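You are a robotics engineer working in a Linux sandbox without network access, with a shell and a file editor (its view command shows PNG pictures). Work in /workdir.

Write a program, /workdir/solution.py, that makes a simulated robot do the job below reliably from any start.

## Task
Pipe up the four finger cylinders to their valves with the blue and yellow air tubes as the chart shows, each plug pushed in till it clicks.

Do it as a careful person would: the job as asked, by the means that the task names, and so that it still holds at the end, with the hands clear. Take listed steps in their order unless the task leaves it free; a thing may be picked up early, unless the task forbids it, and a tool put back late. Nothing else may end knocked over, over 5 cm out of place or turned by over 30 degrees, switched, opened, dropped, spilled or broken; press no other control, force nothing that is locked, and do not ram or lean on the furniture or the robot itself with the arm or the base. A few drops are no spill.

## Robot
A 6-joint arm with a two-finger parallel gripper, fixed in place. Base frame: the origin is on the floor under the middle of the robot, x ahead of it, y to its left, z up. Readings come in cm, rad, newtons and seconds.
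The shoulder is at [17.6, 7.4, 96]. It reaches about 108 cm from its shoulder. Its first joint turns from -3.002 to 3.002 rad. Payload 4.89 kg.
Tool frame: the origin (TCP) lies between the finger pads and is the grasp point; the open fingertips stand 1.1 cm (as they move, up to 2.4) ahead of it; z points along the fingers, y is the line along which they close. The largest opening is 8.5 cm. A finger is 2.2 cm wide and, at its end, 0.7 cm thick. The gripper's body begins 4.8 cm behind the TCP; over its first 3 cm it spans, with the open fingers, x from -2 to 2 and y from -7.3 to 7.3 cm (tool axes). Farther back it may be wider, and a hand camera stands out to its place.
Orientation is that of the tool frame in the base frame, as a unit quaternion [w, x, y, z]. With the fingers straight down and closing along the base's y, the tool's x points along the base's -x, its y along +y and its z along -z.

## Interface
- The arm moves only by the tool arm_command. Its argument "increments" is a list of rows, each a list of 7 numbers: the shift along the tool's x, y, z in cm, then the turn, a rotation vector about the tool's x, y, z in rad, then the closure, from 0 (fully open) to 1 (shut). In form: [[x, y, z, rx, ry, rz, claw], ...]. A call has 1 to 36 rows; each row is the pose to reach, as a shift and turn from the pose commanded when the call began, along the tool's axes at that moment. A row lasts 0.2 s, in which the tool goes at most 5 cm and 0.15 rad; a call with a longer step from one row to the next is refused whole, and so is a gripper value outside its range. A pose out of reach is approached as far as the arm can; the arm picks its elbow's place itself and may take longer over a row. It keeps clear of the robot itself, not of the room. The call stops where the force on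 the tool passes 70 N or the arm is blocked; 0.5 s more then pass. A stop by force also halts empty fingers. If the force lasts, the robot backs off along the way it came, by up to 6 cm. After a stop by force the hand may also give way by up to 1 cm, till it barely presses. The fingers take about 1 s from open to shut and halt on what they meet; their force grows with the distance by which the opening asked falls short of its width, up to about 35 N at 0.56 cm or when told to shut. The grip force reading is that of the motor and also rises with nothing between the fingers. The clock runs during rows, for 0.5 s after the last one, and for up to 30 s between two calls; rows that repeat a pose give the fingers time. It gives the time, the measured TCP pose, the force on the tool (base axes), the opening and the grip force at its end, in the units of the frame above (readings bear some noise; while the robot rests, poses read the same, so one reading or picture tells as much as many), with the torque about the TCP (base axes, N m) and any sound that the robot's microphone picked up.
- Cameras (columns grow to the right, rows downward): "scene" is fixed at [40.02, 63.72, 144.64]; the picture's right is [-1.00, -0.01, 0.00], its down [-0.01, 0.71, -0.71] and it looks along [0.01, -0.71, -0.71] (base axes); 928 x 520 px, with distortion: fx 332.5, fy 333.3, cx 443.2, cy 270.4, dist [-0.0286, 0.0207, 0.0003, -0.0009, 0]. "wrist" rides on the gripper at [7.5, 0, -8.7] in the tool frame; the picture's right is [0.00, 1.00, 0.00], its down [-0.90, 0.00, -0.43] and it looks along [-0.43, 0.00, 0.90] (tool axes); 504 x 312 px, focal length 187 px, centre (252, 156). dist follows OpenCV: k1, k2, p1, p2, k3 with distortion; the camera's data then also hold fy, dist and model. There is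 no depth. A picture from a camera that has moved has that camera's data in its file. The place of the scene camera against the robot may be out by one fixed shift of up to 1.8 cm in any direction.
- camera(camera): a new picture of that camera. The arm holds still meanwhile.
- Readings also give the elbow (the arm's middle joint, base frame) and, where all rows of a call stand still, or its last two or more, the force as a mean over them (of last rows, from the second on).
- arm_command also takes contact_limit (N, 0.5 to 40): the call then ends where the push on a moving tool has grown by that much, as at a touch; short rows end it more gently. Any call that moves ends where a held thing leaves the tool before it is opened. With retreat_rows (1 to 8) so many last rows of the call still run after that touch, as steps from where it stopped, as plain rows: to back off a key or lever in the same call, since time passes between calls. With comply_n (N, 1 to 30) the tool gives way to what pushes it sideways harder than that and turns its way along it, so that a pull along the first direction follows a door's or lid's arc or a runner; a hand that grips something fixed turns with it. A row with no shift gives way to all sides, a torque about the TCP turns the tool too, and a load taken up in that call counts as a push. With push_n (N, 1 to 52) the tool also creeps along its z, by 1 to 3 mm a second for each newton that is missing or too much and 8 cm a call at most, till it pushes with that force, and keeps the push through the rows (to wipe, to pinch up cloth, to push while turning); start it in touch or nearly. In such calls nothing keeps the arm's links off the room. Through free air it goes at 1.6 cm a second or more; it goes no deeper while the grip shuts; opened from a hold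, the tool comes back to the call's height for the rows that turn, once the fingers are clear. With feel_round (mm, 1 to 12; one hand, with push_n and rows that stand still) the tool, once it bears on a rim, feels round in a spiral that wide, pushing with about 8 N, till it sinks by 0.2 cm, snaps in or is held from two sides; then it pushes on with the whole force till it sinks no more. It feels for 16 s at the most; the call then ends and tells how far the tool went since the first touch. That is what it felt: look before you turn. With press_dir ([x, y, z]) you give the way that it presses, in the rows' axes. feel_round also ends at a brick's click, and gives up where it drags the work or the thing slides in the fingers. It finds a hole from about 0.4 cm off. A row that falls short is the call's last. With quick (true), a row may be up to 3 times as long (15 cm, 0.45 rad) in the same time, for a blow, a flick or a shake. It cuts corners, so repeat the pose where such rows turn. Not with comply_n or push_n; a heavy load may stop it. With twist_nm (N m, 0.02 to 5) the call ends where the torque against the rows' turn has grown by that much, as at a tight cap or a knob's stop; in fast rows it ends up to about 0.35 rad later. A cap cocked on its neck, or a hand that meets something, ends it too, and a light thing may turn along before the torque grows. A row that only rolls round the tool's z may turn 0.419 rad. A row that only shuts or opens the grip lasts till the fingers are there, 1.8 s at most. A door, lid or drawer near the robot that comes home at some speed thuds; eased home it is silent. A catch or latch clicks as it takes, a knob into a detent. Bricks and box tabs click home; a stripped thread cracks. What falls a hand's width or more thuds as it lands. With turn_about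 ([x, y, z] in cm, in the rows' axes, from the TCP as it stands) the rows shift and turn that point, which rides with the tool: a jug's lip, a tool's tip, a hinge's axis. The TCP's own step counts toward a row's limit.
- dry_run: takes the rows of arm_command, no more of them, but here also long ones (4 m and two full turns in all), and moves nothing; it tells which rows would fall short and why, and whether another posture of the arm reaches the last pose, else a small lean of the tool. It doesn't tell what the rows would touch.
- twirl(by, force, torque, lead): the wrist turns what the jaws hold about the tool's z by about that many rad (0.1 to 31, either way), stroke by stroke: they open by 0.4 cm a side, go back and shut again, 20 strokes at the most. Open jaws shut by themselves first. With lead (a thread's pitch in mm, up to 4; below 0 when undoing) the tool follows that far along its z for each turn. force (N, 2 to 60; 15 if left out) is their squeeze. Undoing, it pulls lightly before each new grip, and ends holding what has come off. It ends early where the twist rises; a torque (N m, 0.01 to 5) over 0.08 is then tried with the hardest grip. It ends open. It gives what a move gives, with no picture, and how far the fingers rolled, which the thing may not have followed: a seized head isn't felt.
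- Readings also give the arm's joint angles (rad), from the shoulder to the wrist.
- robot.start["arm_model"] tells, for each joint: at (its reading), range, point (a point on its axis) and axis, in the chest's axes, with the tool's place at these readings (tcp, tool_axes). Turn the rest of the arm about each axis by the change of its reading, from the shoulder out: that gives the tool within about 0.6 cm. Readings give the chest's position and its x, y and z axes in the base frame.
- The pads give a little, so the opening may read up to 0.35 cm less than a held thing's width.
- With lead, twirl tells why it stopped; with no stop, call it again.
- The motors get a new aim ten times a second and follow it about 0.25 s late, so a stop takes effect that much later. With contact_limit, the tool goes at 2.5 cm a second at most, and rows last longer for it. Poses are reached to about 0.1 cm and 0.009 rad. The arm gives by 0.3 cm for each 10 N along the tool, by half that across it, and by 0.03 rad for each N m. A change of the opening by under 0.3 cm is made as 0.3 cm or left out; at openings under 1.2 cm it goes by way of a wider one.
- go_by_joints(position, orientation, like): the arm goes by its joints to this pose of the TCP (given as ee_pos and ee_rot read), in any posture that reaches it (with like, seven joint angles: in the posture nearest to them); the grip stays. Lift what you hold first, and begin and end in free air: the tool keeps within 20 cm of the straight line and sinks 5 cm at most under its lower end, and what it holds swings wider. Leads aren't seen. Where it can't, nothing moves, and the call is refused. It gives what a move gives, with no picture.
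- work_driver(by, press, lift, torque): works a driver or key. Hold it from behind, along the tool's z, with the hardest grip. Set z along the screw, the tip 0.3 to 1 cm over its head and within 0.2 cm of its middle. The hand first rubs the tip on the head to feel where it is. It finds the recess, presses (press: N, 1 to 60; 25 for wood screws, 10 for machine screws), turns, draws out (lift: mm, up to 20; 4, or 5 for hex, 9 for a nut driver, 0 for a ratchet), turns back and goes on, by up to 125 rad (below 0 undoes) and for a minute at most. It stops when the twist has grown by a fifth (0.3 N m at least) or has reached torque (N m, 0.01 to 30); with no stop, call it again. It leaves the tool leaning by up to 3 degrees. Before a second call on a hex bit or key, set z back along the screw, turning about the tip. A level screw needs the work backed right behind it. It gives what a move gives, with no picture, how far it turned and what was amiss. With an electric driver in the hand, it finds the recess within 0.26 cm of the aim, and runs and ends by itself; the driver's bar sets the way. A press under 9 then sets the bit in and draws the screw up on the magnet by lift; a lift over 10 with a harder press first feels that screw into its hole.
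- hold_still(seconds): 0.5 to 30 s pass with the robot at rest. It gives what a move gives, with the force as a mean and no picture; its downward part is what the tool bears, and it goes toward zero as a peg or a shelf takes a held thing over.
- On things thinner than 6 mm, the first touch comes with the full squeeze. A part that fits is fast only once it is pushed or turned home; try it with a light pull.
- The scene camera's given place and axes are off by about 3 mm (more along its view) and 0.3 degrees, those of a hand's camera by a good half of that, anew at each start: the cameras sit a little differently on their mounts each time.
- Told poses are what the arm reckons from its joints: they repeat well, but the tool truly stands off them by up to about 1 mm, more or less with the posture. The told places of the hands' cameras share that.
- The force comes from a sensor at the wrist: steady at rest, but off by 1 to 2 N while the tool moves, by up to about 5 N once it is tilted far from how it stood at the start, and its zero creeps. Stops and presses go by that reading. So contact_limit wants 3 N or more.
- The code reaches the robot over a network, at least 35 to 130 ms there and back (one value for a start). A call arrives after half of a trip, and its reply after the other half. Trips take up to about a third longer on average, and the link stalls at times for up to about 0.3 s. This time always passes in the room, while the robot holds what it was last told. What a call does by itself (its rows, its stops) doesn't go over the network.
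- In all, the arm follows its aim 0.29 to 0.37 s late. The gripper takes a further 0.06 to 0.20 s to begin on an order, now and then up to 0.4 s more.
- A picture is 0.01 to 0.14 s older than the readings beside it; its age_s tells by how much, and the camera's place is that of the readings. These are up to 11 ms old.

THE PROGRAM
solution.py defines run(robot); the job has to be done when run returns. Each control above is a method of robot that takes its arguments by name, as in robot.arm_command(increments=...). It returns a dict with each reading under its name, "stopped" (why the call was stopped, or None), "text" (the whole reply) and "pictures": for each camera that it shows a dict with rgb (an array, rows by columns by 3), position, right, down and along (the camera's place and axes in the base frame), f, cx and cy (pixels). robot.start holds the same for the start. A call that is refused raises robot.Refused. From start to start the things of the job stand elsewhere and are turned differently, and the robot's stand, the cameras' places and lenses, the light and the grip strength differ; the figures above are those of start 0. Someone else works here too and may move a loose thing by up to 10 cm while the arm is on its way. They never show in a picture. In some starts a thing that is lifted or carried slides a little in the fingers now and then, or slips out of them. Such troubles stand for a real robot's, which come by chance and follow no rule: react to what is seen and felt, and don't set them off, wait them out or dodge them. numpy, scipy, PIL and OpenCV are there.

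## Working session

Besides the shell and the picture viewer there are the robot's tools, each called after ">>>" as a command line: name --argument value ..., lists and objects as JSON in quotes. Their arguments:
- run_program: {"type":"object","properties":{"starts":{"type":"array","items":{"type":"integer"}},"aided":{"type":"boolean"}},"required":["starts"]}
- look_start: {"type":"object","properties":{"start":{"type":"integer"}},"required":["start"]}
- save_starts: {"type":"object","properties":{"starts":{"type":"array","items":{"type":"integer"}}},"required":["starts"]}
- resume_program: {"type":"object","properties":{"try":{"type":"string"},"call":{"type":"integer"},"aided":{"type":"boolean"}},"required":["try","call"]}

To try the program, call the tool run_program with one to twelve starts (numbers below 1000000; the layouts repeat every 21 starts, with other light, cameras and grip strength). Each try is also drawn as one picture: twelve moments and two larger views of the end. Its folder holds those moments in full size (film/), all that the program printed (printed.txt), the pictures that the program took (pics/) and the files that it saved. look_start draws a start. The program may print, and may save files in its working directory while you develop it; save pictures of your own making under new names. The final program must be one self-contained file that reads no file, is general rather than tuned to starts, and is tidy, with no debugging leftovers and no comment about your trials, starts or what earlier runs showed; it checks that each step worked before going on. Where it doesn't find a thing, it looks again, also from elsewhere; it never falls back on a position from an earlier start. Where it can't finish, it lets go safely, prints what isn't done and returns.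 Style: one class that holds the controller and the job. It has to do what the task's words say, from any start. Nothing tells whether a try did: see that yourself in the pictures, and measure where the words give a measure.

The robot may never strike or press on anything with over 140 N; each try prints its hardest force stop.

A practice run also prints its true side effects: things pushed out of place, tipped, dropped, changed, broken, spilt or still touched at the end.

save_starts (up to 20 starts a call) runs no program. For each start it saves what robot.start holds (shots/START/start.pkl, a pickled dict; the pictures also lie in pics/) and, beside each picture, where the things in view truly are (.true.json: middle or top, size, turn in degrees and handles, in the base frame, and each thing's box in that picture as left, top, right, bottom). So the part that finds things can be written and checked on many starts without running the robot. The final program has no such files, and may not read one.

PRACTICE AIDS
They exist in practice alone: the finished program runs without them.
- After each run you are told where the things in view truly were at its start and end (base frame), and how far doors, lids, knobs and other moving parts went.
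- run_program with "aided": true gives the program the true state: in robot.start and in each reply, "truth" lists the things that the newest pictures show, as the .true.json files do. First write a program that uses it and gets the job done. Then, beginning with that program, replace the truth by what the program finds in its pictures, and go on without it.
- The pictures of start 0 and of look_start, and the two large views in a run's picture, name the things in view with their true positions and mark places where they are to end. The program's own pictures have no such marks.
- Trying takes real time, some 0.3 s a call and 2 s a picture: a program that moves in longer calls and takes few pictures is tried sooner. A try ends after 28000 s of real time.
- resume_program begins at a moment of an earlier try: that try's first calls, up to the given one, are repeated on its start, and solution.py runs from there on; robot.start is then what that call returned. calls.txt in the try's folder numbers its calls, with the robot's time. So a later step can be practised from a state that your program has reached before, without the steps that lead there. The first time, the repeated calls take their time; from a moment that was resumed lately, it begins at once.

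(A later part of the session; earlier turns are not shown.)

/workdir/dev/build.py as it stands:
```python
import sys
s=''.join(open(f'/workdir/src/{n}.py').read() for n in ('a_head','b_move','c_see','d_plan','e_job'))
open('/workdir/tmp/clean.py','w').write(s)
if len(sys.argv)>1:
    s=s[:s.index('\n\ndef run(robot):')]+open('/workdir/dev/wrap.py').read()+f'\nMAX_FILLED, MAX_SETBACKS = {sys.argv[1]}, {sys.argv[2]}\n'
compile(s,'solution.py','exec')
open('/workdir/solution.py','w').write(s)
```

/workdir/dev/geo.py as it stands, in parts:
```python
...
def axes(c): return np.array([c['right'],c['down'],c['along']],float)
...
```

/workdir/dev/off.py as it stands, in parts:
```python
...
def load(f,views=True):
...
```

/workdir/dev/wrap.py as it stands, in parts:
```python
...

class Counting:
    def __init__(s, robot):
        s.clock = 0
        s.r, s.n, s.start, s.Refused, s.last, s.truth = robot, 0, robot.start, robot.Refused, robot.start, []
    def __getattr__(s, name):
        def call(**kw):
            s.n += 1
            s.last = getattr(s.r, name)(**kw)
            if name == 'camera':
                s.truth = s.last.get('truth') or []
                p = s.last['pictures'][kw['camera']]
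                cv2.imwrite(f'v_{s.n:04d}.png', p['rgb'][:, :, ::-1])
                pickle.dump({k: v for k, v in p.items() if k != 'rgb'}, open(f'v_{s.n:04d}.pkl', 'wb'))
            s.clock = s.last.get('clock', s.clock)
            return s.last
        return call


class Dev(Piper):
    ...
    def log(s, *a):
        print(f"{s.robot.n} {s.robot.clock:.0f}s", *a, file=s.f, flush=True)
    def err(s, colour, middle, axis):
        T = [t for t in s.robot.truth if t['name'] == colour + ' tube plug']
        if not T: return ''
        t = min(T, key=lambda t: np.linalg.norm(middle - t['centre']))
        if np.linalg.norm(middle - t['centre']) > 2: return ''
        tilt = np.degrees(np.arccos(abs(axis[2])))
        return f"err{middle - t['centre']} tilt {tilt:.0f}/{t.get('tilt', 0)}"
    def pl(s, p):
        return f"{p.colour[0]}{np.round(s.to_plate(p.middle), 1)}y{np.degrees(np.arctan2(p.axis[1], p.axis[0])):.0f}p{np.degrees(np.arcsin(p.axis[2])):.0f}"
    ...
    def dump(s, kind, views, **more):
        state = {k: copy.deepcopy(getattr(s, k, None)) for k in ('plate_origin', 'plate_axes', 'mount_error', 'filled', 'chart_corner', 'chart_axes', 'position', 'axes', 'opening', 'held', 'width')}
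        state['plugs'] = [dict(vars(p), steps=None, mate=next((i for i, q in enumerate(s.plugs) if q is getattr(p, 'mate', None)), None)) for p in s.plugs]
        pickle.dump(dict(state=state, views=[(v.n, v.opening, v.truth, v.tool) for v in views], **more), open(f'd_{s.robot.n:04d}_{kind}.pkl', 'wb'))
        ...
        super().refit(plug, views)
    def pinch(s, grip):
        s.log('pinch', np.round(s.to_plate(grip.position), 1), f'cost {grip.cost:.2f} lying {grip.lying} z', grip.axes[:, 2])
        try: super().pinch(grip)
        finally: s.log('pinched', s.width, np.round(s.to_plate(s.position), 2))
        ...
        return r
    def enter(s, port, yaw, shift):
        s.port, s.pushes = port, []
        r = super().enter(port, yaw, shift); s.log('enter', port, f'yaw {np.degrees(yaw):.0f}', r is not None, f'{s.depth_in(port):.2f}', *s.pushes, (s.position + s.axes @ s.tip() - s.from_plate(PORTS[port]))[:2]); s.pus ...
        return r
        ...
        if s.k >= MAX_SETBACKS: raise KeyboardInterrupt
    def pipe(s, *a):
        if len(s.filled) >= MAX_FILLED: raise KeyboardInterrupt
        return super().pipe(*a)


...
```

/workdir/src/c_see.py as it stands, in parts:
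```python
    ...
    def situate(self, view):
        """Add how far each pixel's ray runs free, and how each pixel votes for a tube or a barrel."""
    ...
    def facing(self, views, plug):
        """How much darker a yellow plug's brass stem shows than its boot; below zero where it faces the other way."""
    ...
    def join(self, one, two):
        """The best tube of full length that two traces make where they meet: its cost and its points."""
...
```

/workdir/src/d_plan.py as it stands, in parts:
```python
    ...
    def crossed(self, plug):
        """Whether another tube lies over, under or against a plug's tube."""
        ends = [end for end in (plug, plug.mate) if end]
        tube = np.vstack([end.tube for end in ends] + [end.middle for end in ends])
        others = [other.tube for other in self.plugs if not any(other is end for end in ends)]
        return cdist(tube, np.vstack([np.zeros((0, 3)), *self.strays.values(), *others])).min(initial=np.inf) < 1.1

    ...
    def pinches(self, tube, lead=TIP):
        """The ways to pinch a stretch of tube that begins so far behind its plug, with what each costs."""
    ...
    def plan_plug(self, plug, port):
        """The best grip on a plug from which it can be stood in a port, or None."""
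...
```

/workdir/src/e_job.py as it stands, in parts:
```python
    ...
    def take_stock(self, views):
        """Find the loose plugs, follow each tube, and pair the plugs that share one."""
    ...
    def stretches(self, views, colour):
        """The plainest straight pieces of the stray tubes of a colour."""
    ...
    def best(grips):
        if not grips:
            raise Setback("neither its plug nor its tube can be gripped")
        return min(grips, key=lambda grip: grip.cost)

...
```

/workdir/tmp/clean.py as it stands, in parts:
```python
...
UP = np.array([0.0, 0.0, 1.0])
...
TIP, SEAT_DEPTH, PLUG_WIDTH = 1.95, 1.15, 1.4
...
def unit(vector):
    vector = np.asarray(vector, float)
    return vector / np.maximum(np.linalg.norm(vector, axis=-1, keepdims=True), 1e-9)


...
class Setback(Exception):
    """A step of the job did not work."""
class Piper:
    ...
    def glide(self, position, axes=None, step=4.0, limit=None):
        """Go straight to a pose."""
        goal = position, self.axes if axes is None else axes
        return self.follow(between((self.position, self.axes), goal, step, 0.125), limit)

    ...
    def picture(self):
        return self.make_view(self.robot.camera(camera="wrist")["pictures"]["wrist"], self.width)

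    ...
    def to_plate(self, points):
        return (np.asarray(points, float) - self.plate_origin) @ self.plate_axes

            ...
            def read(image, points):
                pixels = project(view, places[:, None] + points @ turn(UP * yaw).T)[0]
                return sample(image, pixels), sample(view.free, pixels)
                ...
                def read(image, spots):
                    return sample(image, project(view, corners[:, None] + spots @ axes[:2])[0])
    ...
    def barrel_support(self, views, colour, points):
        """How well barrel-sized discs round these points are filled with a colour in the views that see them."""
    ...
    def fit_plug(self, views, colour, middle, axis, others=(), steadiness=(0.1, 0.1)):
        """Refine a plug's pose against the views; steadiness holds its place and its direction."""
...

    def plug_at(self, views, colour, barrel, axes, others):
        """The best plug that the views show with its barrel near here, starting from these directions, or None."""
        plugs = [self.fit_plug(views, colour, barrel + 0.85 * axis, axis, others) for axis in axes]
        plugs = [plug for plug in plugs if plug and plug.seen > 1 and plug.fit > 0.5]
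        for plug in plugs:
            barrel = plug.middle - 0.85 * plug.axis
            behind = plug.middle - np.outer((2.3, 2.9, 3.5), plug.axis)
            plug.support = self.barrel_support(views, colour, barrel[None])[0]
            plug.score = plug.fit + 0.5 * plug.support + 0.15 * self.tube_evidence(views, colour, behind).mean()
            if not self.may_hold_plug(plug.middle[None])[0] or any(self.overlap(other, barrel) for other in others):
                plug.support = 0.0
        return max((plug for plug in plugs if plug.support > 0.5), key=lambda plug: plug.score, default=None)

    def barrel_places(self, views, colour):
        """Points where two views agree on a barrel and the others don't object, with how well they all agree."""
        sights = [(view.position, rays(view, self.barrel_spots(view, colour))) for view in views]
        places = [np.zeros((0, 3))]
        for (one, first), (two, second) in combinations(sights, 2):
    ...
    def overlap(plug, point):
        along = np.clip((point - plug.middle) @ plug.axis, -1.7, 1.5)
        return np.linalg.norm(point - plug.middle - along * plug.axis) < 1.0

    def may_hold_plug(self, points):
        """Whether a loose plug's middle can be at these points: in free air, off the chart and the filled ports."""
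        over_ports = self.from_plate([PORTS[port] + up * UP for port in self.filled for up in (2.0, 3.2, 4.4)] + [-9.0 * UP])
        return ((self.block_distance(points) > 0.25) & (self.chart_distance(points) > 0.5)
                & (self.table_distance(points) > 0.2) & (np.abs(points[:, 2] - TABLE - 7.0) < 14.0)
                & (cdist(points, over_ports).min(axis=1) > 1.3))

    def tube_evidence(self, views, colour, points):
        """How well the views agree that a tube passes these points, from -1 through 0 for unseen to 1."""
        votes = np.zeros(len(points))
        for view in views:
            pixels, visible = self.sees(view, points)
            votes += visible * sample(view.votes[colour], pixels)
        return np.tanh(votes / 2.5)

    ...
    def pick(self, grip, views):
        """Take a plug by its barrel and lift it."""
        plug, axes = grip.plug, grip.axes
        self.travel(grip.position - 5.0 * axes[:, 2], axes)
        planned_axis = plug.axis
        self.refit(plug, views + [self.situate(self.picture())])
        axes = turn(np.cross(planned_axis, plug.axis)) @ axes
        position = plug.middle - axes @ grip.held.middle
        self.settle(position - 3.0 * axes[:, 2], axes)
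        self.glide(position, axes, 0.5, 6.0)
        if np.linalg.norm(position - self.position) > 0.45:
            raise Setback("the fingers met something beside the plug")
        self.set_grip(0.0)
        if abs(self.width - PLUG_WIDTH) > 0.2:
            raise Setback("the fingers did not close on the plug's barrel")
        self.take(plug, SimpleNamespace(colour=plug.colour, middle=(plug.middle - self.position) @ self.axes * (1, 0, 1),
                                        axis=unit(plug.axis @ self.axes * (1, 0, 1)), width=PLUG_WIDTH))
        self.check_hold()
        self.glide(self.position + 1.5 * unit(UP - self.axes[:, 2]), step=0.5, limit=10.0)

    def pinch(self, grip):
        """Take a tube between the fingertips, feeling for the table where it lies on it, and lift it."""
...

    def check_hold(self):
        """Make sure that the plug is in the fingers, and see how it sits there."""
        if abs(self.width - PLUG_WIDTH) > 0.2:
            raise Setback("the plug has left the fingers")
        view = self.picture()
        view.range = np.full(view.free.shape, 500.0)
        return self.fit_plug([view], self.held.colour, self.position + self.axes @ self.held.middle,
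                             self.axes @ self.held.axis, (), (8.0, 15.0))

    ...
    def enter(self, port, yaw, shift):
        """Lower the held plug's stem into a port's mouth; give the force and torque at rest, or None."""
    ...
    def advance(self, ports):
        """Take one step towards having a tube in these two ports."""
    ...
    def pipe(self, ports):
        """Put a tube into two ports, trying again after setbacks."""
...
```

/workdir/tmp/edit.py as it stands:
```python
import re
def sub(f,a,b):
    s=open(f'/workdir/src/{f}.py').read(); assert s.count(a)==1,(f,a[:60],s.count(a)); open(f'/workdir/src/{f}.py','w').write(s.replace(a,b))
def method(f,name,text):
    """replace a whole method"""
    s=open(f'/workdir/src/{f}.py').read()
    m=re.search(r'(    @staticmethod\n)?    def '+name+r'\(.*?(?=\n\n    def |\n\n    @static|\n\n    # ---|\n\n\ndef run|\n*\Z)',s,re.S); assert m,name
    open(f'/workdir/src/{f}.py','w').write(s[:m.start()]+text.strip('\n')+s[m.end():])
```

```bash
cd /workdir; cat > tmp/e1.py <<'EOF'
exec(open('/workdir/tmp/edit.py').read())
method('c_see','plug_at','''
    def plug_at(self, views, colour, barrel, axes, others):
        """The best plug that the views show with its barrel near here, starting from these directions, or None."""
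        plugs = [self.fit_plug(views, colour, barrel + 0.85 * axis, axis, others) for axis in axes]
        plugs = [plug for plug in plugs if plug and plug.seen > 1 and plug.fit > 0.5]
        if colour == "yellow" and plugs and all(plug.axis @ plugs[0].axis > -0.7 for plug in plugs):
            plugs += filter(None, [self.fit_plug(views, colour, plugs[0].middle - 1.4 * plugs[0].axis, -plugs[0].axis, others)])
        for plug in plugs:
            barrel = plug.middle - 0.85 * plug.axis
            behind = plug.middle - np.outer((2.3, 2.9, 3.5), plug.axis)
            plug.support = self.barrel_support(views, colour, barrel[None])[0]
            plug.score = (plug.fit + 0.5 * plug.support + 0.15 * self.tube_evidence(views, colour, behind).mean()
                          + 0.25 * np.clip(self.facing(views, plug), -0.3, 0.3))
            if not self.may_hold_plug(plug.middle[None])[0] or any(self.overlap(other, barrel) for other in others):
                plug.support = 0.0
        return max((plug for plug in plugs if plug.support > 0.5 and plug.fit > 0.5), key=lambda plug: plug.score, default=None)
''')
method('e_job','check_hold','''
    def check_hold(self):
        if abs(self.width - PLUG_WIDTH) > 0.2:
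            raise Setback("the plug has left the fingers")
''')
sub('e_job','''        self.check_hold()
        self.glide(self.position + 1.5 * unit(UP - self.axes[:, 2]), step=0.5, limit=10.0)
''','''        self.glide(self.position + 1.5 * unit(UP - self.axes[:, 2]), step=0.5, limit=10.0)
        self.check_hold()
''')
s=open('/workdir/dev/wrap.py').read()
a=s.index('    def pinch(s, grip):'); b=s.index('    def enter(s, port')
s=s[:a]+'''    def pinch(s, grip, plug):
        s.log('pinch', np.round(s.to_plate(grip.position), 1), f'cost {grip.cost:.2f} lying {grip.lying} lead {grip.held.lead:.0f} z', grip.axes[:, 2])
        try: super().pinch(grip, plug)
        finally: s.log('pinched', s.width, np.round(s.to_plate(s.position), 2))
    def fetch(s, plugs, side, anchor):
        s.log('fetch', *[s.pl(p) for p in plugs]); super().fetch(plugs, side, anchor)
    def draw_out(s, views, ports, side, anchor):
        s.log('draw_out', {k: len(v) for k, v in s.strays.items()}); super().draw_out(views, ports, side, anchor)
    def hoist(s, side, goal):
        s.log('hoist'); r = super().hoist(side, goal); s.log('hoisted', np.round(s.to_plate(r), 1), s.width); return r
    def rise(s):
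        s.log('rise'); super().rise()
    def check_ports(s):
        before = list(s.filled); real = s.explore; seen = []
        def explore(views, *a):
            real(views, *a); seen[:] = views
        s.explore = explore
        try: super().check_ports()
        finally: del s.explore
        s.log('check_ports', len(before), len(s.filled), [p for p in before if p not in s.filled], len(seen)); s.dump('ports', seen, before=before)
    def pick(s, grip, views):
        s.log('pick', s.pl(grip.plug), f'slant {np.degrees(np.arccos(grip.held.axis[2])):.0f} cost {grip.cost:.2f} z', grip.axes[:, 2], 'held', grip.held.middle)
        super().pick(grip, views)
    def check_hold(s):
        h = s.held
        if SNAPSHOTS:
            s.picture(); s.log('hold', s.width, s.err(h.colour, s.position + s.axes @ h.middle, s.axes @ h.axis))
        super().check_hold()
'''+s[b:]
s=s.replace('''    def pipe(s, *a):
        if len(s.filled) >= MAX_FILLED: raise KeyboardInterrupt
        return super().pipe(*a)
''','''    def advance(s, *a):
        if len(s.filled) >= MAX_FILLED: raise KeyboardInterrupt
        return super().advance(*a)
''').replace("'held', 'width')","'held', 'width', 'strays', 'setbacks')").replace("class Counting:","SNAPSHOTS = True\n\n\nclass Counting:")
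open('/workdir/dev/wrap.py','w').write(s)
EOF
python3 tmp/e1.py && python3 dev/build.py 16 12 && python3 -m pyflakes tmp/clean.py 2>&1 | head; ls runs; ls runs/011_start0 | grep d_ | tr '\n' ' '; cat dev/evalplugs.py
```

```text
python3.13: No module named pyflakes
003_start11
004_start11
005_start0
005_start1
005_start14
005_start16
005_start18
005_start2
005_start20
005_start3
005_start4
005_start7
005_start8
005_start9
006_start11
007_start11
007_start32
007_start53
007_start74
008_start11
008_start32
008_start53
008_start74
008_start95
009_start11
009_start2
010_start11
010_start14
010_start2
010_start3
010_start7
010_start9
011_start0
011_start11
011_start2
011_start7
012_start0
d_0012_calib.pkl d_0024_stock.pkl d_0030_refit.pkl d_0032_refit.pkl d_0036_hold.pkl d_0040_hold.pkl d_0061_stock.pkl d_0084_stock.pkl d_0088_refit.pkl d_0091_refit.pkl d_0095_hold.pkl d_0098_hold.pkl d_0118_stock.pkl d_0143_stock.pkl d_0149_stock.pkl d_0153_refit.pkl d_0155_refit.pkl d_0160_hold.pkl d_0164_hold.pkl d_0185_stock.pkl d_0189_refit.pkl d_0191_refit.pkl d_0195_hold.pkl d_0199_hold.pkl d_0222_stock.pkl d_0228_stock.pkl d_0234_stock.pkl d_0244_stock.pkl d_0256_stock.pkl d_0262_stock.pkl d_0269_stock.pkl d_0279_stock.pkl d_0291_stock.pkl d_0297_stock.pkl d_0303_stock.pkl d_0313_stock.pkl d_0325_stock.pkl d_0331_stock.pkl d_0337_stock.pkl d_0347_stock.pkl d_0351_refit.pkl d_0354_refit.pkl d_0358_hold.pkl d_0361_hold.pkl d_0368_hold.pkl d_0376_hold.pkl d_0393_hold.pkl d_0420_stock.pkl d_0424_refit.pkl d_0437_stock.pkl d_0441_refit.pkl d_0443_refit.pkl d_0448_hold.pkl d_0451_hold.pkl d_0475_stock.pkl d_0479_refit.pkl d_0482_refit.pkl d_0487_hold.pkl d_0507_stock.pkl d_0511_refit.pkl d_0513_refit.pkl d_0517_hold.pkl d_0521_hold.pkl d_0543_stock.pkl d_0547_refit.pkl d_0549_refit.pkl d_0553_hold.pkl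 d_0557_hold.pkl d_0578_stock.pkl d_0582_refit.pkl d_0584_refit.pkl d_0589_hold.pkl d_0592_hold.pkl d_0615_stock.pkl d_0621_stock.pkl d_0644_stock.pkl d_0667_stock.pkl d_0690_stock.pkl d_0695_refit.pkl d_0697_refit.pkl d_0716_stock.pkl d_0722_stock.pkl d_0729_stock.pkl d_0739_stock.pkl d_0751_stock.pkl d_0757_stock.pkl d_0764_stock.pkl d_0774_stock.pkl d_0778_refit.pkl d_0781_refit.pkl d_0786_hold.pkl d_0791_hold.pkl d_0814_stock.pkl d_0820_stock.pkl d_0826_stock.pkl d_0830_refit.pkl d_0832_refit.pkl d_0837_hold.pkl d_0841_hold.pkl d_0869_stock.pkl d_0874_refit.pkl d_0876_refit.pkl d_0881_hold.pkl d_0885_hold.pkl d_0908_stock.pkl d_0914_refit.pkl d_0916_refit.pkl d_0921_hold.pkl d_0924_hold.pkl d_0945_stock.pkl d_0951_stock.pkl d_0957_stock.pkl d_0967_stock.pkl d_0979_stock.pkl d_0985_stock.pkl d_0991_stock.pkl d_1001_stock.pkl import sys; sys.path.insert(0,'/workdir/dev')
from off import *
from multiprocessing import Pool
def truths(P,V):
    T={};pairs=set()
    for v in V:
        for i,t in enumerate(v.truth):
            if t['name'].endswith('tube plug'):
                c=np.array(t['centre']); k=next((k for k in T if T[k][0]==t['name'].split()[0] and np.linalg.norm(T[k][1]-c)<0.5),None)
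                if k is None: k=len(T); T[k]=(t['name'].split()[0],c,t.get('tilt',0))
                t['k']=k
                if i>1 and v.truth[i-1]['name']==t['name'] and v.truth[i-2]['name'].endswith('air tube'): pairs.add(frozenset((k,v.truth[i-1]['k'])))
    return T,pairs
def one(f):
    P,V,D=load(f); t0=time.process_time()
    for v in V: P.situate(v)
    t1=time.process_time()
    T,_=truths(P,V); out=[]
    if 1:
        for p in P.find_plugs(V):
            col=p.colour
            d=min([(np.linalg.norm(c-p.middle),k) for k,(cc,c,_) in T.items() if cc==col]+[(99,-1)])
            out.append((f,col,d[0],p.fit,p.seen,P.barrel_support(V,col,(p.middle-0.85*p.axis)[None])[0],pl(P,p),d[1]))
    miss=[(f,c,P.to_plate(m)) for k,(c,m,tilt) in T.items() if not any(o[7]==k and o[2]<0.7 for o in out) and P.may_hold_plug(m[None])[0] and P.to_plate(m)[1]*D['side']>-10]
    return out,miss,t1-t0,time.process_time()-t1
if __name__=='__main__':
    F=sorted(glob.glob(sys.argv[1]))[::int(sys.argv[2])]
    R=Pool(2).map(one,F); pickle.dump(R,open('/workdir/tmp/ev.pkl','wb'))
    O=[o for r in R for o in r[0]]
    print('time',np.mean([r[2] for r in R]),np.mean([r[3] for r in R]))
    for name,S in (('TP',[o for o in O if o[2]<0.7]),('FP',[o for o in O if o[2]>=0.7])):
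        print(name,len(S))
        for j,n in ((2,'err'),(3,'fit'),(4,'seen'),(5,'support')): print('  ',n,np.percentile([o[j] for o in S],[0,1,5,25,50,75,95,100]))
    for r in R:
        for m in r[1]: print('miss',m)
```

```bash
cd /workdir; export OMP_NUM_THREADS=1; cat > tmp/smoke.py <<'EOF'
import sys; sys.path.insert(0,'/workdir/dev')
from off import *
for f in sys.argv[1:]:
    P,V,D=load(f); t0=time.process_time()
    for v in V: P.situate(v)
    P.take_stock(V); t1=time.process_time()
    nm = lambda p: '-' if p is None else p.port[0] + p.colour[0] if p.port else str(next((i for i, q in enumerate(P.plugs) if q is p), '?'))
    print(f,len(V),f'{t1-t0:.0f}s',' '.join(nm(p) + (':' + pl(P,p) + f'f{p.fit:.2f}' if not p.port else '') + '>' + nm(p.mate) + f'm{p.margin:.0f}' for p in P.plugs))
    print(' strays',{k:len(v) for k,v in P.strays.items()})
    for c in ('blue','yellow'):
        t=time.process_time(); S=P.stretches(V,c); G=[g for tube in S for g in P.pinches(tube)]
        print(' ',c,len(S),len(G),[np.round(P.to_plate(s[3]),0)[:2] for s in S],f'{time.process_time()-t:.1f}s', None if not G else np.round(P.to_plate(P.best(G).position),1))
    for p in P.plugs:
        if p.port is None:
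            t=time.process_time(); g=P.plan_plug(p,('B',p.colour)); print('  plan',pl(P,p),None if g is None else round(g.cost,2),'crossed',P.crossed(p),f'{time.process_time()-t:.1f}s')
EOF
python3 tmp/smoke.py runs/011_start0/d_0024_stock.pkl runs/011_start0/d_0222_stock.pkl runs/011_start0/d_0244_stock.pkl
```

```text
runs/011_start0/d_0024_stock.pkl 6 4s 0:y[-8.  25.1  0.7]y-122p-0f0.88>1m22 1:y[-5.3 23.6  0.7]y-105p-0f0.89>0m22 2:b[ 0.7 24.3  0.7]y-80p-0f0.85>3m32 3:b[ 6.6 26.6  0.7]y-70p-10f0.84>2m32 4:y[12.1 28.4  0.7]y-71p-0f0.88>6m22 5:b[-14.9  27.    0.7]y-82p-0f0.86>-m0 6:y[ 7.4 29.9  0.7]y-60p-0f0.88>4m22
 strays {'blue': 3, 'yellow': 5}
  blue 3 90 [array([-6., 25.]), array([-6., 25.]), array([-6., 25.])] 0.1s [-6.2 24.1  2.8]
  yellow 4 23 [array([  7., -23.]), array([  7., -25.]), array([  7., -24.]), array([  7., -24.])] 0.1s [  6.8 -22.2   2.7]
  plan y[-8.  25.1  0.7]y-122p-0 3.91 crossed True 0.3s
  plan y[-5.3 23.6  0.7]y-105p-0 4.52 crossed True 0.3s
  plan b[ 0.7 24.3  0.7]y-80p-0 1.52 crossed True 0.3s
  plan b[ 6.6 26.6  0.7]y-70p-10 1.31 crossed True 0.3s
  plan y[12.1 28.4  0.7]y-71p-0 1.62 crossed True 0.2s
  plan b[-14.9  27.    0.7]y-82p-0 1.29 crossed False 0.3s
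  plan y[ 7.4 29.9  0.7]y-60p-0 2.23 crossed True 0.3s
runs/011_start0/d_0222_stock.pkl 6 2s 1b>Bbm29 Bb>1bm29 1y>Bym45 By>1ym45 4:b[-14.8  26.8   0.7]y-80p-0f0.84>5m31 5:b[-19.   26.1   0.7]y-80p-0f0.84>4m31
 strays {'blue': 9, 'yellow': 78}
  blue 0 0 [] 0.0s None
  yellow 8 207 [array([-9., 30.]), array([-7., 34.]), array([-10.,  30.]), array([-6., 34.]), array([-9., 29.]), array([-5., 33.]), array([-7., 34.]), array([-12.,  21.])] 0.2s [-5.8 33.7  2.7]
  plan b[-14.8  26.8   0.7]y-80p-0 None crossed False 0.3s
  plan b[-19.   26.1   0.7]y-80p-0 None crossed False 0.3s
runs/011_start0/d_0244_stock.pkl 17 13s 1b>Bbm12 Bb>1bm12 1y>Bym33 By>1ym33 4:b[ -4.6 -25.8   0.7]y112p-0f0.89>6m35 5:b[-18.9  26.    0.7]y-78p-0f0.92>7m47 6:b[ -8.5 -27.4   0.7]y113p-0f0.89>4m35 7:b[-14.8  26.9   0.7]y-79p-0f0.85>5m47 8:b[ 20.4 -16.6   0.7]y60p-0f0.87>-m0 9:y[-12.5  22.8   0.7]y-144p0f0.75>-m0
 strays {'blue': 35, 'yellow': 78}
  blue 8 0 [array([ 18., -22.]), array([ 18., -23.]), array([ 18., -22.]), array([ 17., -24.]), array([ 18., -23.]), array([ 19., -22.]), array([ 22., -24.]), array([ 23., -23.])] 0.1s None
  yellow 8 209 [array([-10.,  30.]), array([-9., 29.]), array([-10.,  30.]), array([-7., 34.]), array([-5., 33.]), array([-3., 27.]), array([-8., 24.]), array([-9., 35.])] 0.3s [-5.8 33.7  2.7]
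  plan b[ -4.6 -25.8   0.7]y112p-0 None crossed False 0.1s
  plan b[-18.9  26.    0.7]y-78p-0 None crossed False 0.3s
  plan b[ -8.5 -27.4   0.7]y113p-0 None crossed False 0.1s
  plan b[-14.8  26.9   0.7]y-79p-0 None crossed False 0.3s
  plan b[ 20.4 -16.6   0.7]y60p-0 None crossed False 0.1s
  plan y[-12.5  22.8   0.7]y-144p0 None crossed False 0.3s
```

>>> run_program --starts '[0,7,3,14,19,20,8,9,4,12,1,16]' --aided true

```text
start 0: the program ran to its end; ended at 2254 s after 853 calls; force stops 0; side effects: none; picture: runs/013_start0/film.png
truly, at the start (base frame, cm): blue air tube middle [63.2, 22.2, 74.3]; blue tube plug middle [62.9, 11.1, 74.7], turned 10.0 degrees; blue tube plug middle [67.1, 11.8, 74.7], turned 10.0 degrees; blue air tube middle [83.4, 20.9, 74.6]; blue tube plug middle [82.6, 9.2, 74.7], turned -3.0 degrees; blue tube plug middle [88.4, 11.5, 74.7], turned 17.0 degrees; blue air tube middle [79.7, -51.6, 74.3]; blue tube plug middle [73.5, -42.5, 74.7], turned 23.0 degrees; blue tube plug middle [77.3, -40.8, 74.7], turned 23.0 degrees; blue air tube middle [99.9, -42.3, 74.3]; blue tube plug middle [102.6, -31.6, 74.7], turned -25.0 degrees; blue tube plug middle [106.4, -33.4, 74.7], turned -25.0 degrees; yellow air tube middle [80.0, 18.7, 75.6]; yellow tube plug middle [73.8, 10.0, 74.7], turned 148.0 degrees; yellow tube plug middle [76.6, 8.4, 74.7], turned 165.0 degrees; yellow air tube middle [88.8, 24.2, 74.3]
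truly, at the end (base frame, cm): blue air tube middle [76.6, -6.3, 82.1]; blue tube plug middle [70.3, -5.4, 82.2], turned -165.0 degrees; blue tube plug middle [82.7, -10.8, 81.8], turned 150.0 degrees; blue air tube middle [75.2, -5.3, 88.0]; blue tube plug middle [82.7, -2.4, 81.8], turned -29.0 degrees; blue tube plug middle [70.3, -11.8, 82.2], turned 138.0 degrees; blue air tube middle [78.0, -24.2, 83.4]; blue tube plug middle [70.3, -24.6, 82.2], turned 15.0 degrees; blue tube plug middle [82.7, -19.2, 81.8], turned 120.0 degrees; blue air tube middle [70.6, -22.2, 85.8]; blue tube plug middle [82.6, -27.6, 81.8], turned 135.0 degrees; blue tube plug middle [70.2, -18.2, 82.2], turned -11.0 degrees; yellow air tube middle [84.0, -6.7, 84.0]; yellow tube plug middle [74.3, -11.8, 82.2], turned 59.0 degrees; yellow tube plug middle [89.9, -2.4, 81.8], turned 95.0 degrees; yellow air tube middle [82.6, -12.0, 85.1]
filled 16 setbacks 1

start 7: the program ran to its end; ended at 1266 s after 499 calls; force stops 0; side effects: none; picture: runs/013_start7/film.png
truly, at the start (base frame, cm): blue air tube middle [63.7, 23.8, 74.3]; blue tube plug middle [64.8, 12.9, 74.7], turned 17.0 degrees; blue tube plug middle [68.8, 14.1, 74.7], turned 17.0 degrees; blue air tube middle [84.7, 22.5, 74.3]; blue tube plug middle [82.2, 11.7, 74.7], turned -2.0 degrees; blue tube plug middle [86.4, 11.5, 74.7], turned -2.0 degrees; blue air tube middle [75.0, -43.3, 74.3]; blue tube plug middle [73.3, -32.4, 74.7], turned -3.0 degrees; blue tube plug middle [77.5, -32.6, 74.7], turned -3.0 degrees; blue air tube middle [93.0, -44.6, 74.3]; blue tube plug middle [93.3, -33.5, 74.7], turned -12.0 degrees; blue tube plug middle [97.4, -34.4, 74.7], turned -12.0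 degrees; yellow air tube middle [78.7, 24.9, 74.3]; yellow tube plug middle [74.4, 14.7, 74.7], turned -12.0 degrees; yellow tube plug middle [78.5, 13.8, 74.7], turned -12.0 degrees; yellow air tube middle [94.8, 27.2, 74.3]
truly, at the end (base frame, cm): blue air tube middle [88.0, 3.5, 82.5]; blue tube plug middle [78.1, 8.9, 74.9], turned 68.0 degrees; blue tube plug middle [82.7, 2.6, 81.8], turned 76.0 degrees; blue air tube middle [74.0, 5.4, 78.7]; blue tube plug middle [70.3, -0.4, 82.2], turned 135.0 degrees; blue tube plug middle [88.0, 8.2, 74.7], turned 90.0 degrees; blue air tube middle [75.0, -43.3, 74.3]; blue tube plug middle [73.3, -32.4, 74.7], turned -3.0 degrees; blue tube plug middle [77.5, -32.6, 74.7], turned -3.0 degrees; blue air tube middle [93.0, -44.6, 74.3]; blue tube plug middle [93.3, -33.5, 74.7], turned -12.0 degrees; blue tube plug middle [97.4, -34.4, 74.7], turned -12.0 degrees; yellow air tube middle [82.9, -2.7, 83.3]; yellow tube plug middle [74.3, -0.4, 82.2], turned 179.0 degrees; yellow tube plug middle [89.9, -5.8, 81.8], turned 164.0 degrees; yellow air tube middle [83.5, -4.3, 89.6]
filled 6 setbacks 12

start 3: the program ran to its end; ended at 1860 s after 708 calls; force stops 0; side effects: none; picture: runs/013_start3/film.png
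truly, at the start (base frame, cm): blue air tube middle [58.5, 27.2, 74.3]; blue tube plug middle [59.0, 16.2, 74.7], turned 14.0 degrees; blue tube plug middle [63.1, 17.2, 74.7], turned 14.0 degrees; blue air tube middle [79.0, 32.7, 74.5]; blue tube plug middle [76.2, 22.8, 74.7], turned -17.0 degrees; blue tube plug middle [77.6, 21.5, 74.7], turned -34.0 degrees; blue air tube middle [66.7, -41.3, 74.3]; blue tube plug middle [67.3, -30.3, 74.7], turned -14.0 degrees; blue tube plug middle [71.4, -31.1, 74.7], turned -15.0 degrees; blue air tube middle [87.4, -40.0, 74.3]; blue tube plug middle [87.6, -28.9, 74.7], turned -12.0 degrees; blue tube plug middle [91.7, -29.8, 74.7], turned -12.0 degrees; yellow air tube middle [73.4, 33.2, 74.4]; yellow tube plug middle [66.3, 24.6, 74.7], turned -23.0 degrees; yellow tube plug middle [70.1, 22.8, 74.7], turned -30.0 degrees; yellow air tube middle [83.1, 32.1, 74.4]
truly, at the end (base frame, cm): blue air tube middle [71.4, 4.5, 82.2]; blue tube plug middle [65.3, 4.6, 82.2], turned -164.0 degrees; blue tube plug middle [77.7, -0.8, 81.8], turned 108.0 degrees; blue air tube middle [74.7, 1.0, 87.8]; blue tube plug middle [65.3, -1.8, 82.2], turned -153.0 degrees; blue tube plug middle [77.7, 7.6, 81.8], turned -169.0 degrees; blue air tube middle [71.4, -7.9, 87.2]; blue tube plug middle [65.3, -14.6, 82.2], turned 15.0 degrees; blue tube plug middle [77.7, -9.2, 81.8], turned 16.0 degrees; blue air tube middle [73.1, -13.4, 91.5]; blue tube plug middle [77.7, -17.6, 81.8], turned 44.0 degrees; blue tube plug middle [65.3, -8.2, 82.2], turned -16.0 degrees; yellow air tube middle [76.1, -2.9, 84.8]; yellow tube plug middle [84.9, -0.8, 81.8], turned 28.0 degrees; yellow tube plug middle [69.3, 4.6, 82.2], turned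 -179.0 degrees; yellow air tube middle [77.2, 1.9, 88.1]
filled 16 setbacks 2

start 14: the program ran to its end; ended at 2120 s after 774 calls; force stops 1, the hardest at 81 N; side effects: fa yellow2 tube a is still touched; fa yellow2 tube is still touched; picture: runs/013_start14/film.png
truly, at the start (base frame, cm): blue air tube middle [64.2, 30.5, 74.3]; blue tube plug middle [60.2, 20.3, 74.7], turned -10.0 degrees; blue tube plug middle [64.3, 19.5, 74.7], turned -10.0 degrees; blue air tube middle [80.2, 25.0, 74.4]; blue tube plug middle [76.5, 14.7, 74.7], turned -5.0 degrees; blue tube plug middle [80.6, 13.9, 74.7], turned -135.0 degrees; blue air tube middle [68.4, -47.9, 74.3]; blue tube plug middle [68.1, -36.8, 74.7], turned -9.0 degrees; blue tube plug middle [72.2, -37.5, 74.7], turned -9.0 degrees; blue air tube middle [89.8, -49.5, 74.3]; blue tube plug middle [85.7, -39.2, 74.7], turned 11.0 degrees; blue tube plug middle [89.9, -38.5, 74.7], turned 11.0 degrees; yellow air tube middle [68.1, 23.6, 74.3]; yellow tube plug middle [64.8, 12.8, 74.7], turned 3.0 degrees; yellow tube plug middle [69.0, 12.9, 74.7], turned 2.0 degrees; yellow air tube middle [82.5, 23.2, 74.6]
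truly, at the end (base frame, cm): blue air tube middle [67.6, 18.9, 74.3]; blue tube plug middle [55.0, 16.1, 74.7], turned -56.0 degrees; blue tube plug middle [64.5, 8.0, 75.6], turned 90.0 degrees; blue air tube middle [72.8, 0.2, 83.6]; blue tube plug middle [65.3, -0.4, 82.3], turned 166.0 degrees; blue tube plug middle [77.7, -5.8, 81.8], turned 106.0 degrees; blue air tube middle [68.4, -47.9, 74.3]; blue tube plug middle [68.1, -36.8, 74.7], turned -9.0 degrees; blue tube plug middle [72.2, -37.5, 74.7], turned -9.0 degrees; blue air tube middle [89.8, -49.5, 74.3]; blue tube plug middle [85.7, -39.2, 74.7], turned 11.0 degrees; blue tube plug middle [89.9, -38.5, 74.7], turned 11.0 degrees; yellow air tube middle [75.8, -6.3, 85.5]; yellow tube plug middle [84.9, -5.8, 81.8], turned 30.0 degrees; yellow tube plug middle [69.3, -0.4, 82.2], turned 180.0 degrees; yellow air tube middle [80.8, 22.9, 74.3]
filled 4 setbacks 12

start 19: the program ran to its end; ended at 3108 s after 1151 calls; force stops 0; side effects: none; picture: runs/013_start19/film.png
truly, at the start (base frame, cm): blue air tube middle [52.1, 12.4, 74.3]; blue tube plug middle [54.9, 1.7, 74.7], turned 26.0 degrees; blue tube plug middle [58.7, 3.5, 74.7], turned 26.0 degrees; blue air tube middle [73.4, 15.5, 74.3]; blue tube plug middle [71.7, 4.6, 74.7], turned 2.0 degrees; blue tube plug middle [75.9, 4.8, 74.7], turned 2.0 degrees; blue air tube middle [63.9, -53.9, 74.3]; blue tube plug middle [63.0, -42.9, 74.7], turned -6.0 degrees; blue tube plug middle [67.2, -43.4, 74.7], turned -6.0 degrees; blue air tube middle [79.4, -58.8, 74.5]; blue tube plug middle [80.8, -48.3, 74.7], turned 22.0 degrees; blue tube plug middle [84.7, -48.8, 74.7], turned 20.0 degrees; yellow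 air tube middle [63.5, 15.2, 74.3]; yellow tube plug middle [62.6, 4.2, 74.7], turned 6.0 degrees; yellow tube plug middle [66.8, 4.6, 74.7], turned 6.0 degrees; yellow air tube middle [86.0, 15.8, 74.3]
truly, at the end (base frame, cm): blue air tube middle [64.9, -17.5, 83.8]; blue tube plug middle [60.3, -10.4, 82.2], turned -164.0 degrees; blue tube plug middle [72.7, -15.8, 81.8], turned 136.0 degrees; blue air tube middle [68.4, -15.0, 88.6]; blue tube plug middle [72.7, -7.4, 81.8], turned 168.0 degrees; blue tube plug middle [60.3, -16.8, 82.2], turned -75.0 degrees; blue air tube middle [69.7, -30.9, 87.8]; blue tube plug middle [60.3, -29.6, 82.2], turned 15.0 degrees; blue tube plug middle [72.7, -24.2, 81.8], turned 7.0 degrees; blue air tube middle [67.8, -28.2, 87.9]; blue tube plug middle [60.3, -23.2, 82.2], turned -165.0 degrees; blue tube plug middle [72.7, -32.6, 81.8], turned 0.0 degrees; yellow air tube middle [73.6, -8.3, 85.5]; yellow tube plug middle [64.3, -10.4, 82.2], turned 179.0 degrees; yellow tube plug middle [79.9, -15.8, 81.8], turned -168.0 degrees; yellow air tube middle [73.9, -15.4, 87.2]
filled 15 setbacks 12

start 20: the program ran to its end; ended at 4491 s after 1685 calls; force stops 0; side effects: none; picture: runs/013_start20/film.png
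truly, at the start (base frame, cm): blue air tube middle [63.9, 19.8, 74.3]; blue tube plug middle [57.6, 10.2, 74.7], turned -23.0 degrees; blue tube plug middle [61.6, 9.6, 74.7], turned -30.0 degrees; blue air tube middle [74.6, 20.7, 74.4]; blue tube plug middle [75.8, 9.7, 74.7], turned 17.0 degrees; blue tube plug middle [79.7, 10.9, 74.7], turned 21.0 degrees; blue air tube middle [73.9, -53.6, 74.4]; blue tube plug middle [68.3, -44.0, 74.7], turned -44.0 degrees; blue tube plug middle [72.4, -42.6, 74.7], turned -69.0 degrees; blue air tube middle [83.4, -50.8, 74.3]; blue tube plug middle [84.4, -39.7, 74.7], turned -16.0 degrees; blue tube plug middle [88.4, -40.9, 74.7], turned -16.0 degrees; yellow air tube middle [72.2, 22.6, 75.5]; yellow tube plug middle [68.6, 12.7, 74.7], turned -20.0 degrees; yellow tube plug middle [71.8, 11.6, 74.7], turned -5.0 degrees; yellow air tube middle [81.9, 25.0, 74.3]
truly, at the end (base frame, cm): blue air tube middle [69.0, -12.6, 83.6]; blue tube plug middle [77.7, -10.8, 81.8], turned 15.0 degrees; blue tube plug middle [65.3, -5.5, 82.2], turned 177.0 degrees; blue air tube middle [70.8, -5.4, 87.7]; blue tube plug middle [77.7, -2.4, 81.8], turned -44.0 degrees; blue tube plug middle [65.4, -11.8, 82.4], turned 75.0 degrees; blue air tube middle [73.3, -23.3, 82.9]; blue tube plug middle [65.3, -24.6, 82.2], turned 33.0 degrees; blue tube plug middle [77.7, -19.2, 81.8], turned 66.0 degrees; blue air tube middle [73.7, -20.6, 86.0]; blue tube plug middle [65.3, -18.2, 82.2], turned 72.0 degrees; blue tube plug middle [77.7, -27.6, 81.8], turned 29.0 degrees; yellow air tube middle [77.1, -10.9, 82.7]; yellow tube plug middle [84.9, -10.8, 81.8], turned 15.0 degrees; yellow tube plug middle [69.3, -5.4, 82.2],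 turned -74.0 degrees; yellow air tube middle [77.5, -5.0, 82.5]
filled 16 setbacks 9

start 8: the program ran to its end; ended at 2241 s after 833 calls; force stops 0; side effects: none; picture: runs/013_start8/film.png
truly, at the start (base frame, cm): blue air tube middle [52.8, 22.6, 74.3]; blue tube plug middle [52.9, 11.6, 74.7], turned 12.0 degrees; blue tube plug middle [57.0, 12.4, 74.7], turned 12.0 degrees; blue air tube middle [69.5, 24.0, 74.3]; blue tube plug middle [70.8, 12.4, 74.7], turned 19.0 degrees; blue tube plug middle [74.7, 15.0, 74.7], turned 10.0 degrees; blue air tube middle [66.7, -52.6, 74.3]; blue tube plug middle [62.2, -42.4, 74.7], turned 13.0 degrees; blue tube plug middle [66.3, -41.5, 74.7], turned 13.0 degrees; blue air tube middle [83.1, -52.9, 74.3]; blue tube plug middle [80.0, -42.2, 74.7], turned 6.0 degrees; blue tube plug middle [84.2, -41.9, 74.7], turned 6.0 degrees; yellow air tube middle [65.7, 24.1, 74.5]; yellow tube plug middle [58.6, 15.8, 74.7], turned -26.0 degrees; yellow tube plug middle [65.3, 12.3, 74.7], turned -52.0 degrees; yellow air tube middle [90.3, 19.8, 74.3]
truly, at the end (base frame, cm): blue air tube middle [67.8, -4.5, 84.9]; blue tube plug middle [60.3, -11.8, 82.2], turned 106.0 degrees; blue tube plug middle [72.7, -2.4, 81.8], turned 44.0 degrees; blue air tube middle [67.1, -7.4, 82.4]; blue tube plug middle [60.3, -5.4, 82.2], turned 149.0 degrees; blue tube plug middle [72.7, -10.8, 81.8], turned 150.0 degrees; blue air tube middle [67.2, -22.5, 89.3]; blue tube plug middle [60.3, -24.6, 82.2], turned 15.0 degrees; blue tube plug middle [72.7, -19.2, 81.8], turned 13.0 degrees; blue air tube middle [69.8, -18.8, 87.7]; blue tube plug middle [72.7, -27.6, 81.8], turned 46.0 degrees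; blue tube plug middle [60.3, -18.3, 82.2], turned -77.0 degrees; yellow air tube middle [71.9, -11.0, 82.1]; yellow tube plug middle [79.9, -10.8, 81.8], turned 14.0 degrees; yellow tube plug middle [64.3, -5.4, 82.2], turned -180.0 degrees; yellow air tube middle [74.1, -10.9, 85.0]
filled 16 setbacks 0

start 9: the program ran to its end; ended at 2162 s after 809 calls; force stops 0; side effects: none; picture: runs/013_start9/film.png
truly, at the start (base frame, cm): blue air tube middle [59.4, 29.0, 74.3]; blue tube plug middle [55.0, 18.8, 74.7], turned -12.0 degrees; blue tube plug middle [59.1, 17.9, 74.7], turned -12.0 degrees; blue air tube middle [72.1, 31.0, 74.3]; blue tube plug middle [72.5, 20.6, 74.7], turned 14.0 degrees; blue tube plug middle [75.5, 20.2, 74.7], turned 12.0 degrees; blue air tube middle [63.7, -38.7, 74.4]; blue tube plug middle [61.9, -28.0, 74.7], turned 2.0 degrees; blue tube plug middle [65.5, -27.7, 74.7], turned -1.0 degrees; blue air tube middle [77.5, -39.5, 74.3]; blue tube plug middle [80.6, -28.9, 74.7], turned -27.0 degrees; blue tube plug middle [84.4, -30.9, 74.7], turned -27.0 degrees; yellow air tube middle [62.2, 29.3, 74.7]; yellow tube plug middle [61.8, 18.8, 74.8], turned -101.0 degrees; yellow tube plug middle [66.0, 19.2, 74.7], turned -155.0 degrees; yellow air tube middle [81.6, 30.3, 74.3]
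truly, at the end (base frame, cm): blue air tube middle [67.8, 3.8, 84.7]; blue tube plug middle [72.7, -0.9, 81.8], turned -30.0 degrees; blue tube plug middle [60.3, 4.6, 82.3], turned -151.0 degrees; blue air tube middle [68.7, -0.4, 87.9]; blue tube plug middle [72.7, 7.6, 81.8], turned 75.0 degrees; blue tube plug middle [60.4, -1.9, 82.2], turned -118.0 degrees; blue air tube middle [67.8, -12.6, 91.9]; blue tube plug middle [60.3, -14.6, 82.2], turned 14.0 degrees; blue tube plug middle [72.7, -9.2, 81.8], turned 4.0 degrees; blue air tube middle [67.7, -13.9, 91.7]; blue tube plug middle [72.7, -17.6, 81.8], turned 45.0 degrees; blue tube plug middle [60.4, -8.2, 82.3], turned -16.0 degrees; yellow air tube middle [72.0, 2.9, 82.6]; yellow tube plug middle [79.9, -0.8, 81.8], turned -32.0 degrees; yellow tube plug middle [64.3, 4.6, 82.2], turned 1.0 degrees; yellow air tube middle [73.7, 0.4, 87.6]
filled 16 setbacks 2

start 4: the program ran to its end; ended at 3118 s after 1178 calls; force stops 0; side effects: none; picture: runs/013_start4/film.png
truly, at the start (base frame, cm): blue air tube middle [49.3, 27.0, 74.2]; blue tube plug middle [53.0, 16.6, 74.7], turned 19.0 degrees; blue tube plug middle [56.6, 18.8, 74.7], turned 36.0 degrees; blue air tube middle [76.4, 29.6, 74.4]; blue tube plug middle [71.6, 19.6, 74.7], turned -24.0 degrees; blue tube plug middle [75.7, 18.7, 74.7], turned -15.0 degrees; blue air tube middle [61.9, -50.3, 74.3]; blue tube plug middle [62.3, -39.3, 74.7], turned -13.0 degrees; blue tube plug middle [66.4, -40.2, 74.7], turned -12.0 degrees; blue air tube middle [86.5, -47.9, 74.3]; blue tube plug middle [85.0, -36.9, 74.7], turned -3.0 degrees; blue tube plug middle [89.2, -37.2, 74.7], turned -3.0 degrees; yellow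 air tube middle [73.6, 24.5, 74.3]; yellow tube plug middle [67.2, 15.7, 74.7], turned -21.0 degrees; yellow tube plug middle [70.8, 13.6, 74.7], turned -26.0 degrees; yellow air tube middle [85.6, 23.8, 74.3]
truly, at the end (base frame, cm): blue air tube middle [67.8, 1.3, 85.5]; blue tube plug middle [60.3, -0.4, 82.2], turned -165.0 degrees; blue tube plug middle [72.7, -5.8, 81.8], turned 106.0 degrees; blue air tube middle [68.9, -5.7, 86.5]; blue tube plug middle [60.3, -6.8, 82.2], turned 105.0 degrees; blue tube plug middle [72.7, 2.6, 81.8], turned 45.0 degrees; blue air tube middle [70.1, -19.3, 86.7]; blue tube plug middle [60.3, -19.6, 82.2], turned 15.0 degrees; blue tube plug middle [72.7, -14.2, 81.8], turned -16.0 degrees; blue air tube middle [66.2, -21.7, 86.4]; blue tube plug middle [72.7, -22.6, 81.8], turned 45.0 degrees; blue tube plug middle [60.3, -13.2, 82.2], turned -94.0 degrees; yellow air tube middle [75.4, 0.0, 83.8]; yellow tube plug middle [64.3, -0.4, 82.2], turned -179.0 degrees; yellow tube plug middle [79.9, -5.8, 81.8], turned 151.0 degrees; yellow air tube middle [74.2, -5.5, 85.0]
filled 15 setbacks 12

start 12: the program ran to its end; ended at 1945 s after 769 calls; force stops 0; side effects: none; picture: runs/013_start12/film.png
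truly, at the start (base frame, cm): blue air tube middle [46.5, 28.4, 74.3]; blue tube plug middle [48.8, 17.6, 74.7], turned 23.0 degrees; blue tube plug middle [52.6, 19.3, 74.7], turned 23.0 degrees; blue air tube middle [69.2, 29.2, 74.3]; blue tube plug middle [66.9, 18.4, 74.7], turned -1.0 degrees; blue tube plug middle [71.1, 18.3, 74.7], turned -1.0 degrees; blue air tube middle [58.1, -49.9, 74.3]; blue tube plug middle [58.6, -38.9, 74.7], turned -14.0 degrees; blue tube plug middle [62.7, -39.9, 74.7], turned -14.0 degrees; blue air tube middle [72.6, -44.9, 74.3]; blue tube plug middle [76.3, -34.4, 74.7], turned -28.0 degrees; blue tube plug middle [79.9, -36.6, 74.7], turned -32.0 degrees; yellow air tube middle [63.3, 30.2, 74.3]; yellow tube plug middle [58.7, 20.2, 74.7], turned -13.0 degrees; yellow tube plug middle [62.8, 19.2, 74.7], turned -13.0 degrees; yellow air tube middle [82.8, 23.4, 74.3]
truly, at the end (base frame, cm): blue air tube middle [61.9, 0.3, 83.2]; blue tube plug middle [67.7, -5.8, 81.8], turned -76.0 degrees; blue tube plug middle [55.3, -0.4, 82.2], turned -14.0 degrees; blue air tube middle [64.0, -6.1, 86.3]; blue tube plug middle [67.7, 2.6, 81.8], turned 91.0 degrees; blue tube plug middle [55.3, -6.8, 82.2], turned -119.0 degrees; blue air tube middle [63.5, -18.9, 83.5]; blue tube plug middle [55.3, -19.6, 82.2], turned 14.0 degrees; blue tube plug middle [67.7, -14.2, 81.8], turned 16.0 degrees; blue air tube middle [72.6, -44.9, 74.3]; blue tube plug middle [76.3, -34.4, 74.7], turned -28.0 degrees; blue tube plug middle [79.9, -36.6, 74.7], turned -32.0 degrees; yellow air tube middle [68.9, -5.3, 85.3]; yellow tube plug middle [59.4, -6.8, 82.2], turned 134.0 degrees; yellow tube plug middle [74.9, 2.6, 81.8], turned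 45.0 degrees; yellow air tube middle [66.2, 4.4, 79.2]
filled 12 setbacks 12

start 1: the program ran to its end; ended at 2846 s after 1125 calls; force stops 0; side effects: none; picture: runs/013_start1/film.png
truly, at the start (base frame, cm): blue air tube middle [48.1, 19.6, 74.3]; blue tube plug middle [48.1, 8.6, 74.7], turned 11.0 degrees; blue tube plug middle [52.2, 9.4, 74.7], turned 11.0 degrees; blue air tube middle [69.2, 19.3, 75.2]; blue tube plug middle [65.7, 9.6, 74.7], turned 154.0 degrees; blue tube plug middle [69.4, 8.4, 74.7], turned -174.0 degrees; blue air tube middle [60.5, -58.5, 74.4]; blue tube plug middle [57.6, -47.5, 74.7], turned 7.0 degrees; blue tube plug middle [61.8, -47.7, 74.7], turned 5.0 degrees; blue air tube middle [78.7, -56.9, 74.3]; blue tube plug middle [75.9, -46.1, 74.7], turned 4.0 degrees; blue tube plug middle [80.1, -45.9, 74.7], turned 4.0 degrees; yellow air tube middle [58.0, 13.3, 74.3]; yellow tube plug middle [56.4, 2.4, 74.7], turned 3.0 degrees; yellow tube plug middle [60.6, 2.6, 74.7], turned 3.0 degrees; yellow air tube middle [71.7, 13.6, 74.3]
truly, at the end (base frame, cm): blue air tube middle [62.6, -12.3, 90.3]; blue tube plug middle [55.3, -10.4, 82.2], turned -164.0 degrees; blue tube plug middle [67.7, -15.8, 81.8], turned 151.0 degrees; blue air tube middle [62.6, -14.4, 87.8]; blue tube plug middle [67.7, -7.4, 81.8], turned -60.0 degrees; blue tube plug middle [55.4, -16.8, 82.2], turned -120.0 degrees; blue air tube middle [64.3, -25.0, 89.0]; blue tube plug middle [55.4, -23.2, 82.2], turned 74.0 degrees; blue air tube middle [64.7, -28.3, 83.8]; blue tube plug middle [55.3, -29.6, 82.2], turned 29.0 degrees; blue tube plug middle [67.7, -24.2, 81.8], turned -9.0 degrees; yellow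 air tube middle [65.9, -14.6, 89.5]; yellow tube plug middle [59.3, -10.4, 82.2], turned 179.0 degrees; yellow tube plug middle [74.9, -15.8, 81.8], turned 164.0 degrees; yellow air tube middle [67.1, -11.0, 90.0]; yellow tube plug middle [59.2, -16.8, 82.2], turned 135.0 degrees
filled 16 setbacks 11

start 16: the program ran to its end; ended at 2961 s after 1140 calls; force stops 0; side effects: none; picture: runs/013_start16/film.png
truly, at the start (base frame, cm): blue air tube middle [51.6, 20.0, 74.3]; blue tube plug middle [50.0, 9.1, 74.7], turned 3.0 degrees; blue tube plug middle [54.2, 9.3, 74.7], turned 3.0 degrees; blue air tube middle [64.9, 17.4, 74.3]; blue tube plug middle [67.1, 6.5, 74.7], turned 23.0 degrees; blue tube plug middle [70.9, 8.1, 74.7], turned 22.0 degrees; blue air tube middle [58.0, -49.9, 74.3]; blue tube plug middle [58.6, -38.9, 74.7], turned -14.0 degrees; blue tube plug middle [62.7, -39.9, 74.7], turned -14.0 degrees; blue air tube middle [83.7, -50.3, 74.3]; blue tube plug middle [79.0, -40.2, 74.7], turned 14.0 degrees; blue tube plug middle [83.1, -39.2, 74.7], turned 14.0 degrees; yellow air tube middle [58.4, 17.6, 74.3]; yellow tube plug middle [57.6, 6.6, 74.7], turned 6.0 degrees; yellow tube plug middle [61.8, 7.0, 74.7], turned 8.0 degrees; yellow air tube middle [77.5, 21.0, 74.3]
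truly, at the end (base frame, cm): blue air tube middle [64.1, -10.6, 86.7]; blue tube plug middle [55.3, -11.8, 82.2], turned 109.0 degrees; blue tube plug middle [67.7, -2.4, 81.8], turned 46.0 degrees; blue air tube middle [63.2, -7.1, 84.0]; blue tube plug middle [55.3, -5.4, 82.2], turned 136.0 degrees; blue tube plug middle [67.7, -10.8, 81.8], turned 167.0 degrees; blue air tube middle [62.7, -22.7, 83.6]; blue tube plug middle [55.3, -24.6, 82.2], turned 15.0 degrees; blue tube plug middle [67.7, -19.2, 81.8], turned 15.0 degrees; blue air tube middle [59.1, -24.5, 84.7]; blue tube plug middle [55.3, -18.2, 82.2], turned 121.0 degrees; blue tube plug middle [67.7, -27.6, 81.8], turned -179.0 degrees; yellow air tube middle [67.2, -6.9, 82.4]; yellow tube plug middle [59.3, -5.4, 82.2], turned -179.0 degrees; yellow tube plug middle [74.9, -10.8, 81.8], turned 151.0 degrees; yellow air tube middle [69.5, -10.5, 86.1]
filled 15 setbacks 12
```

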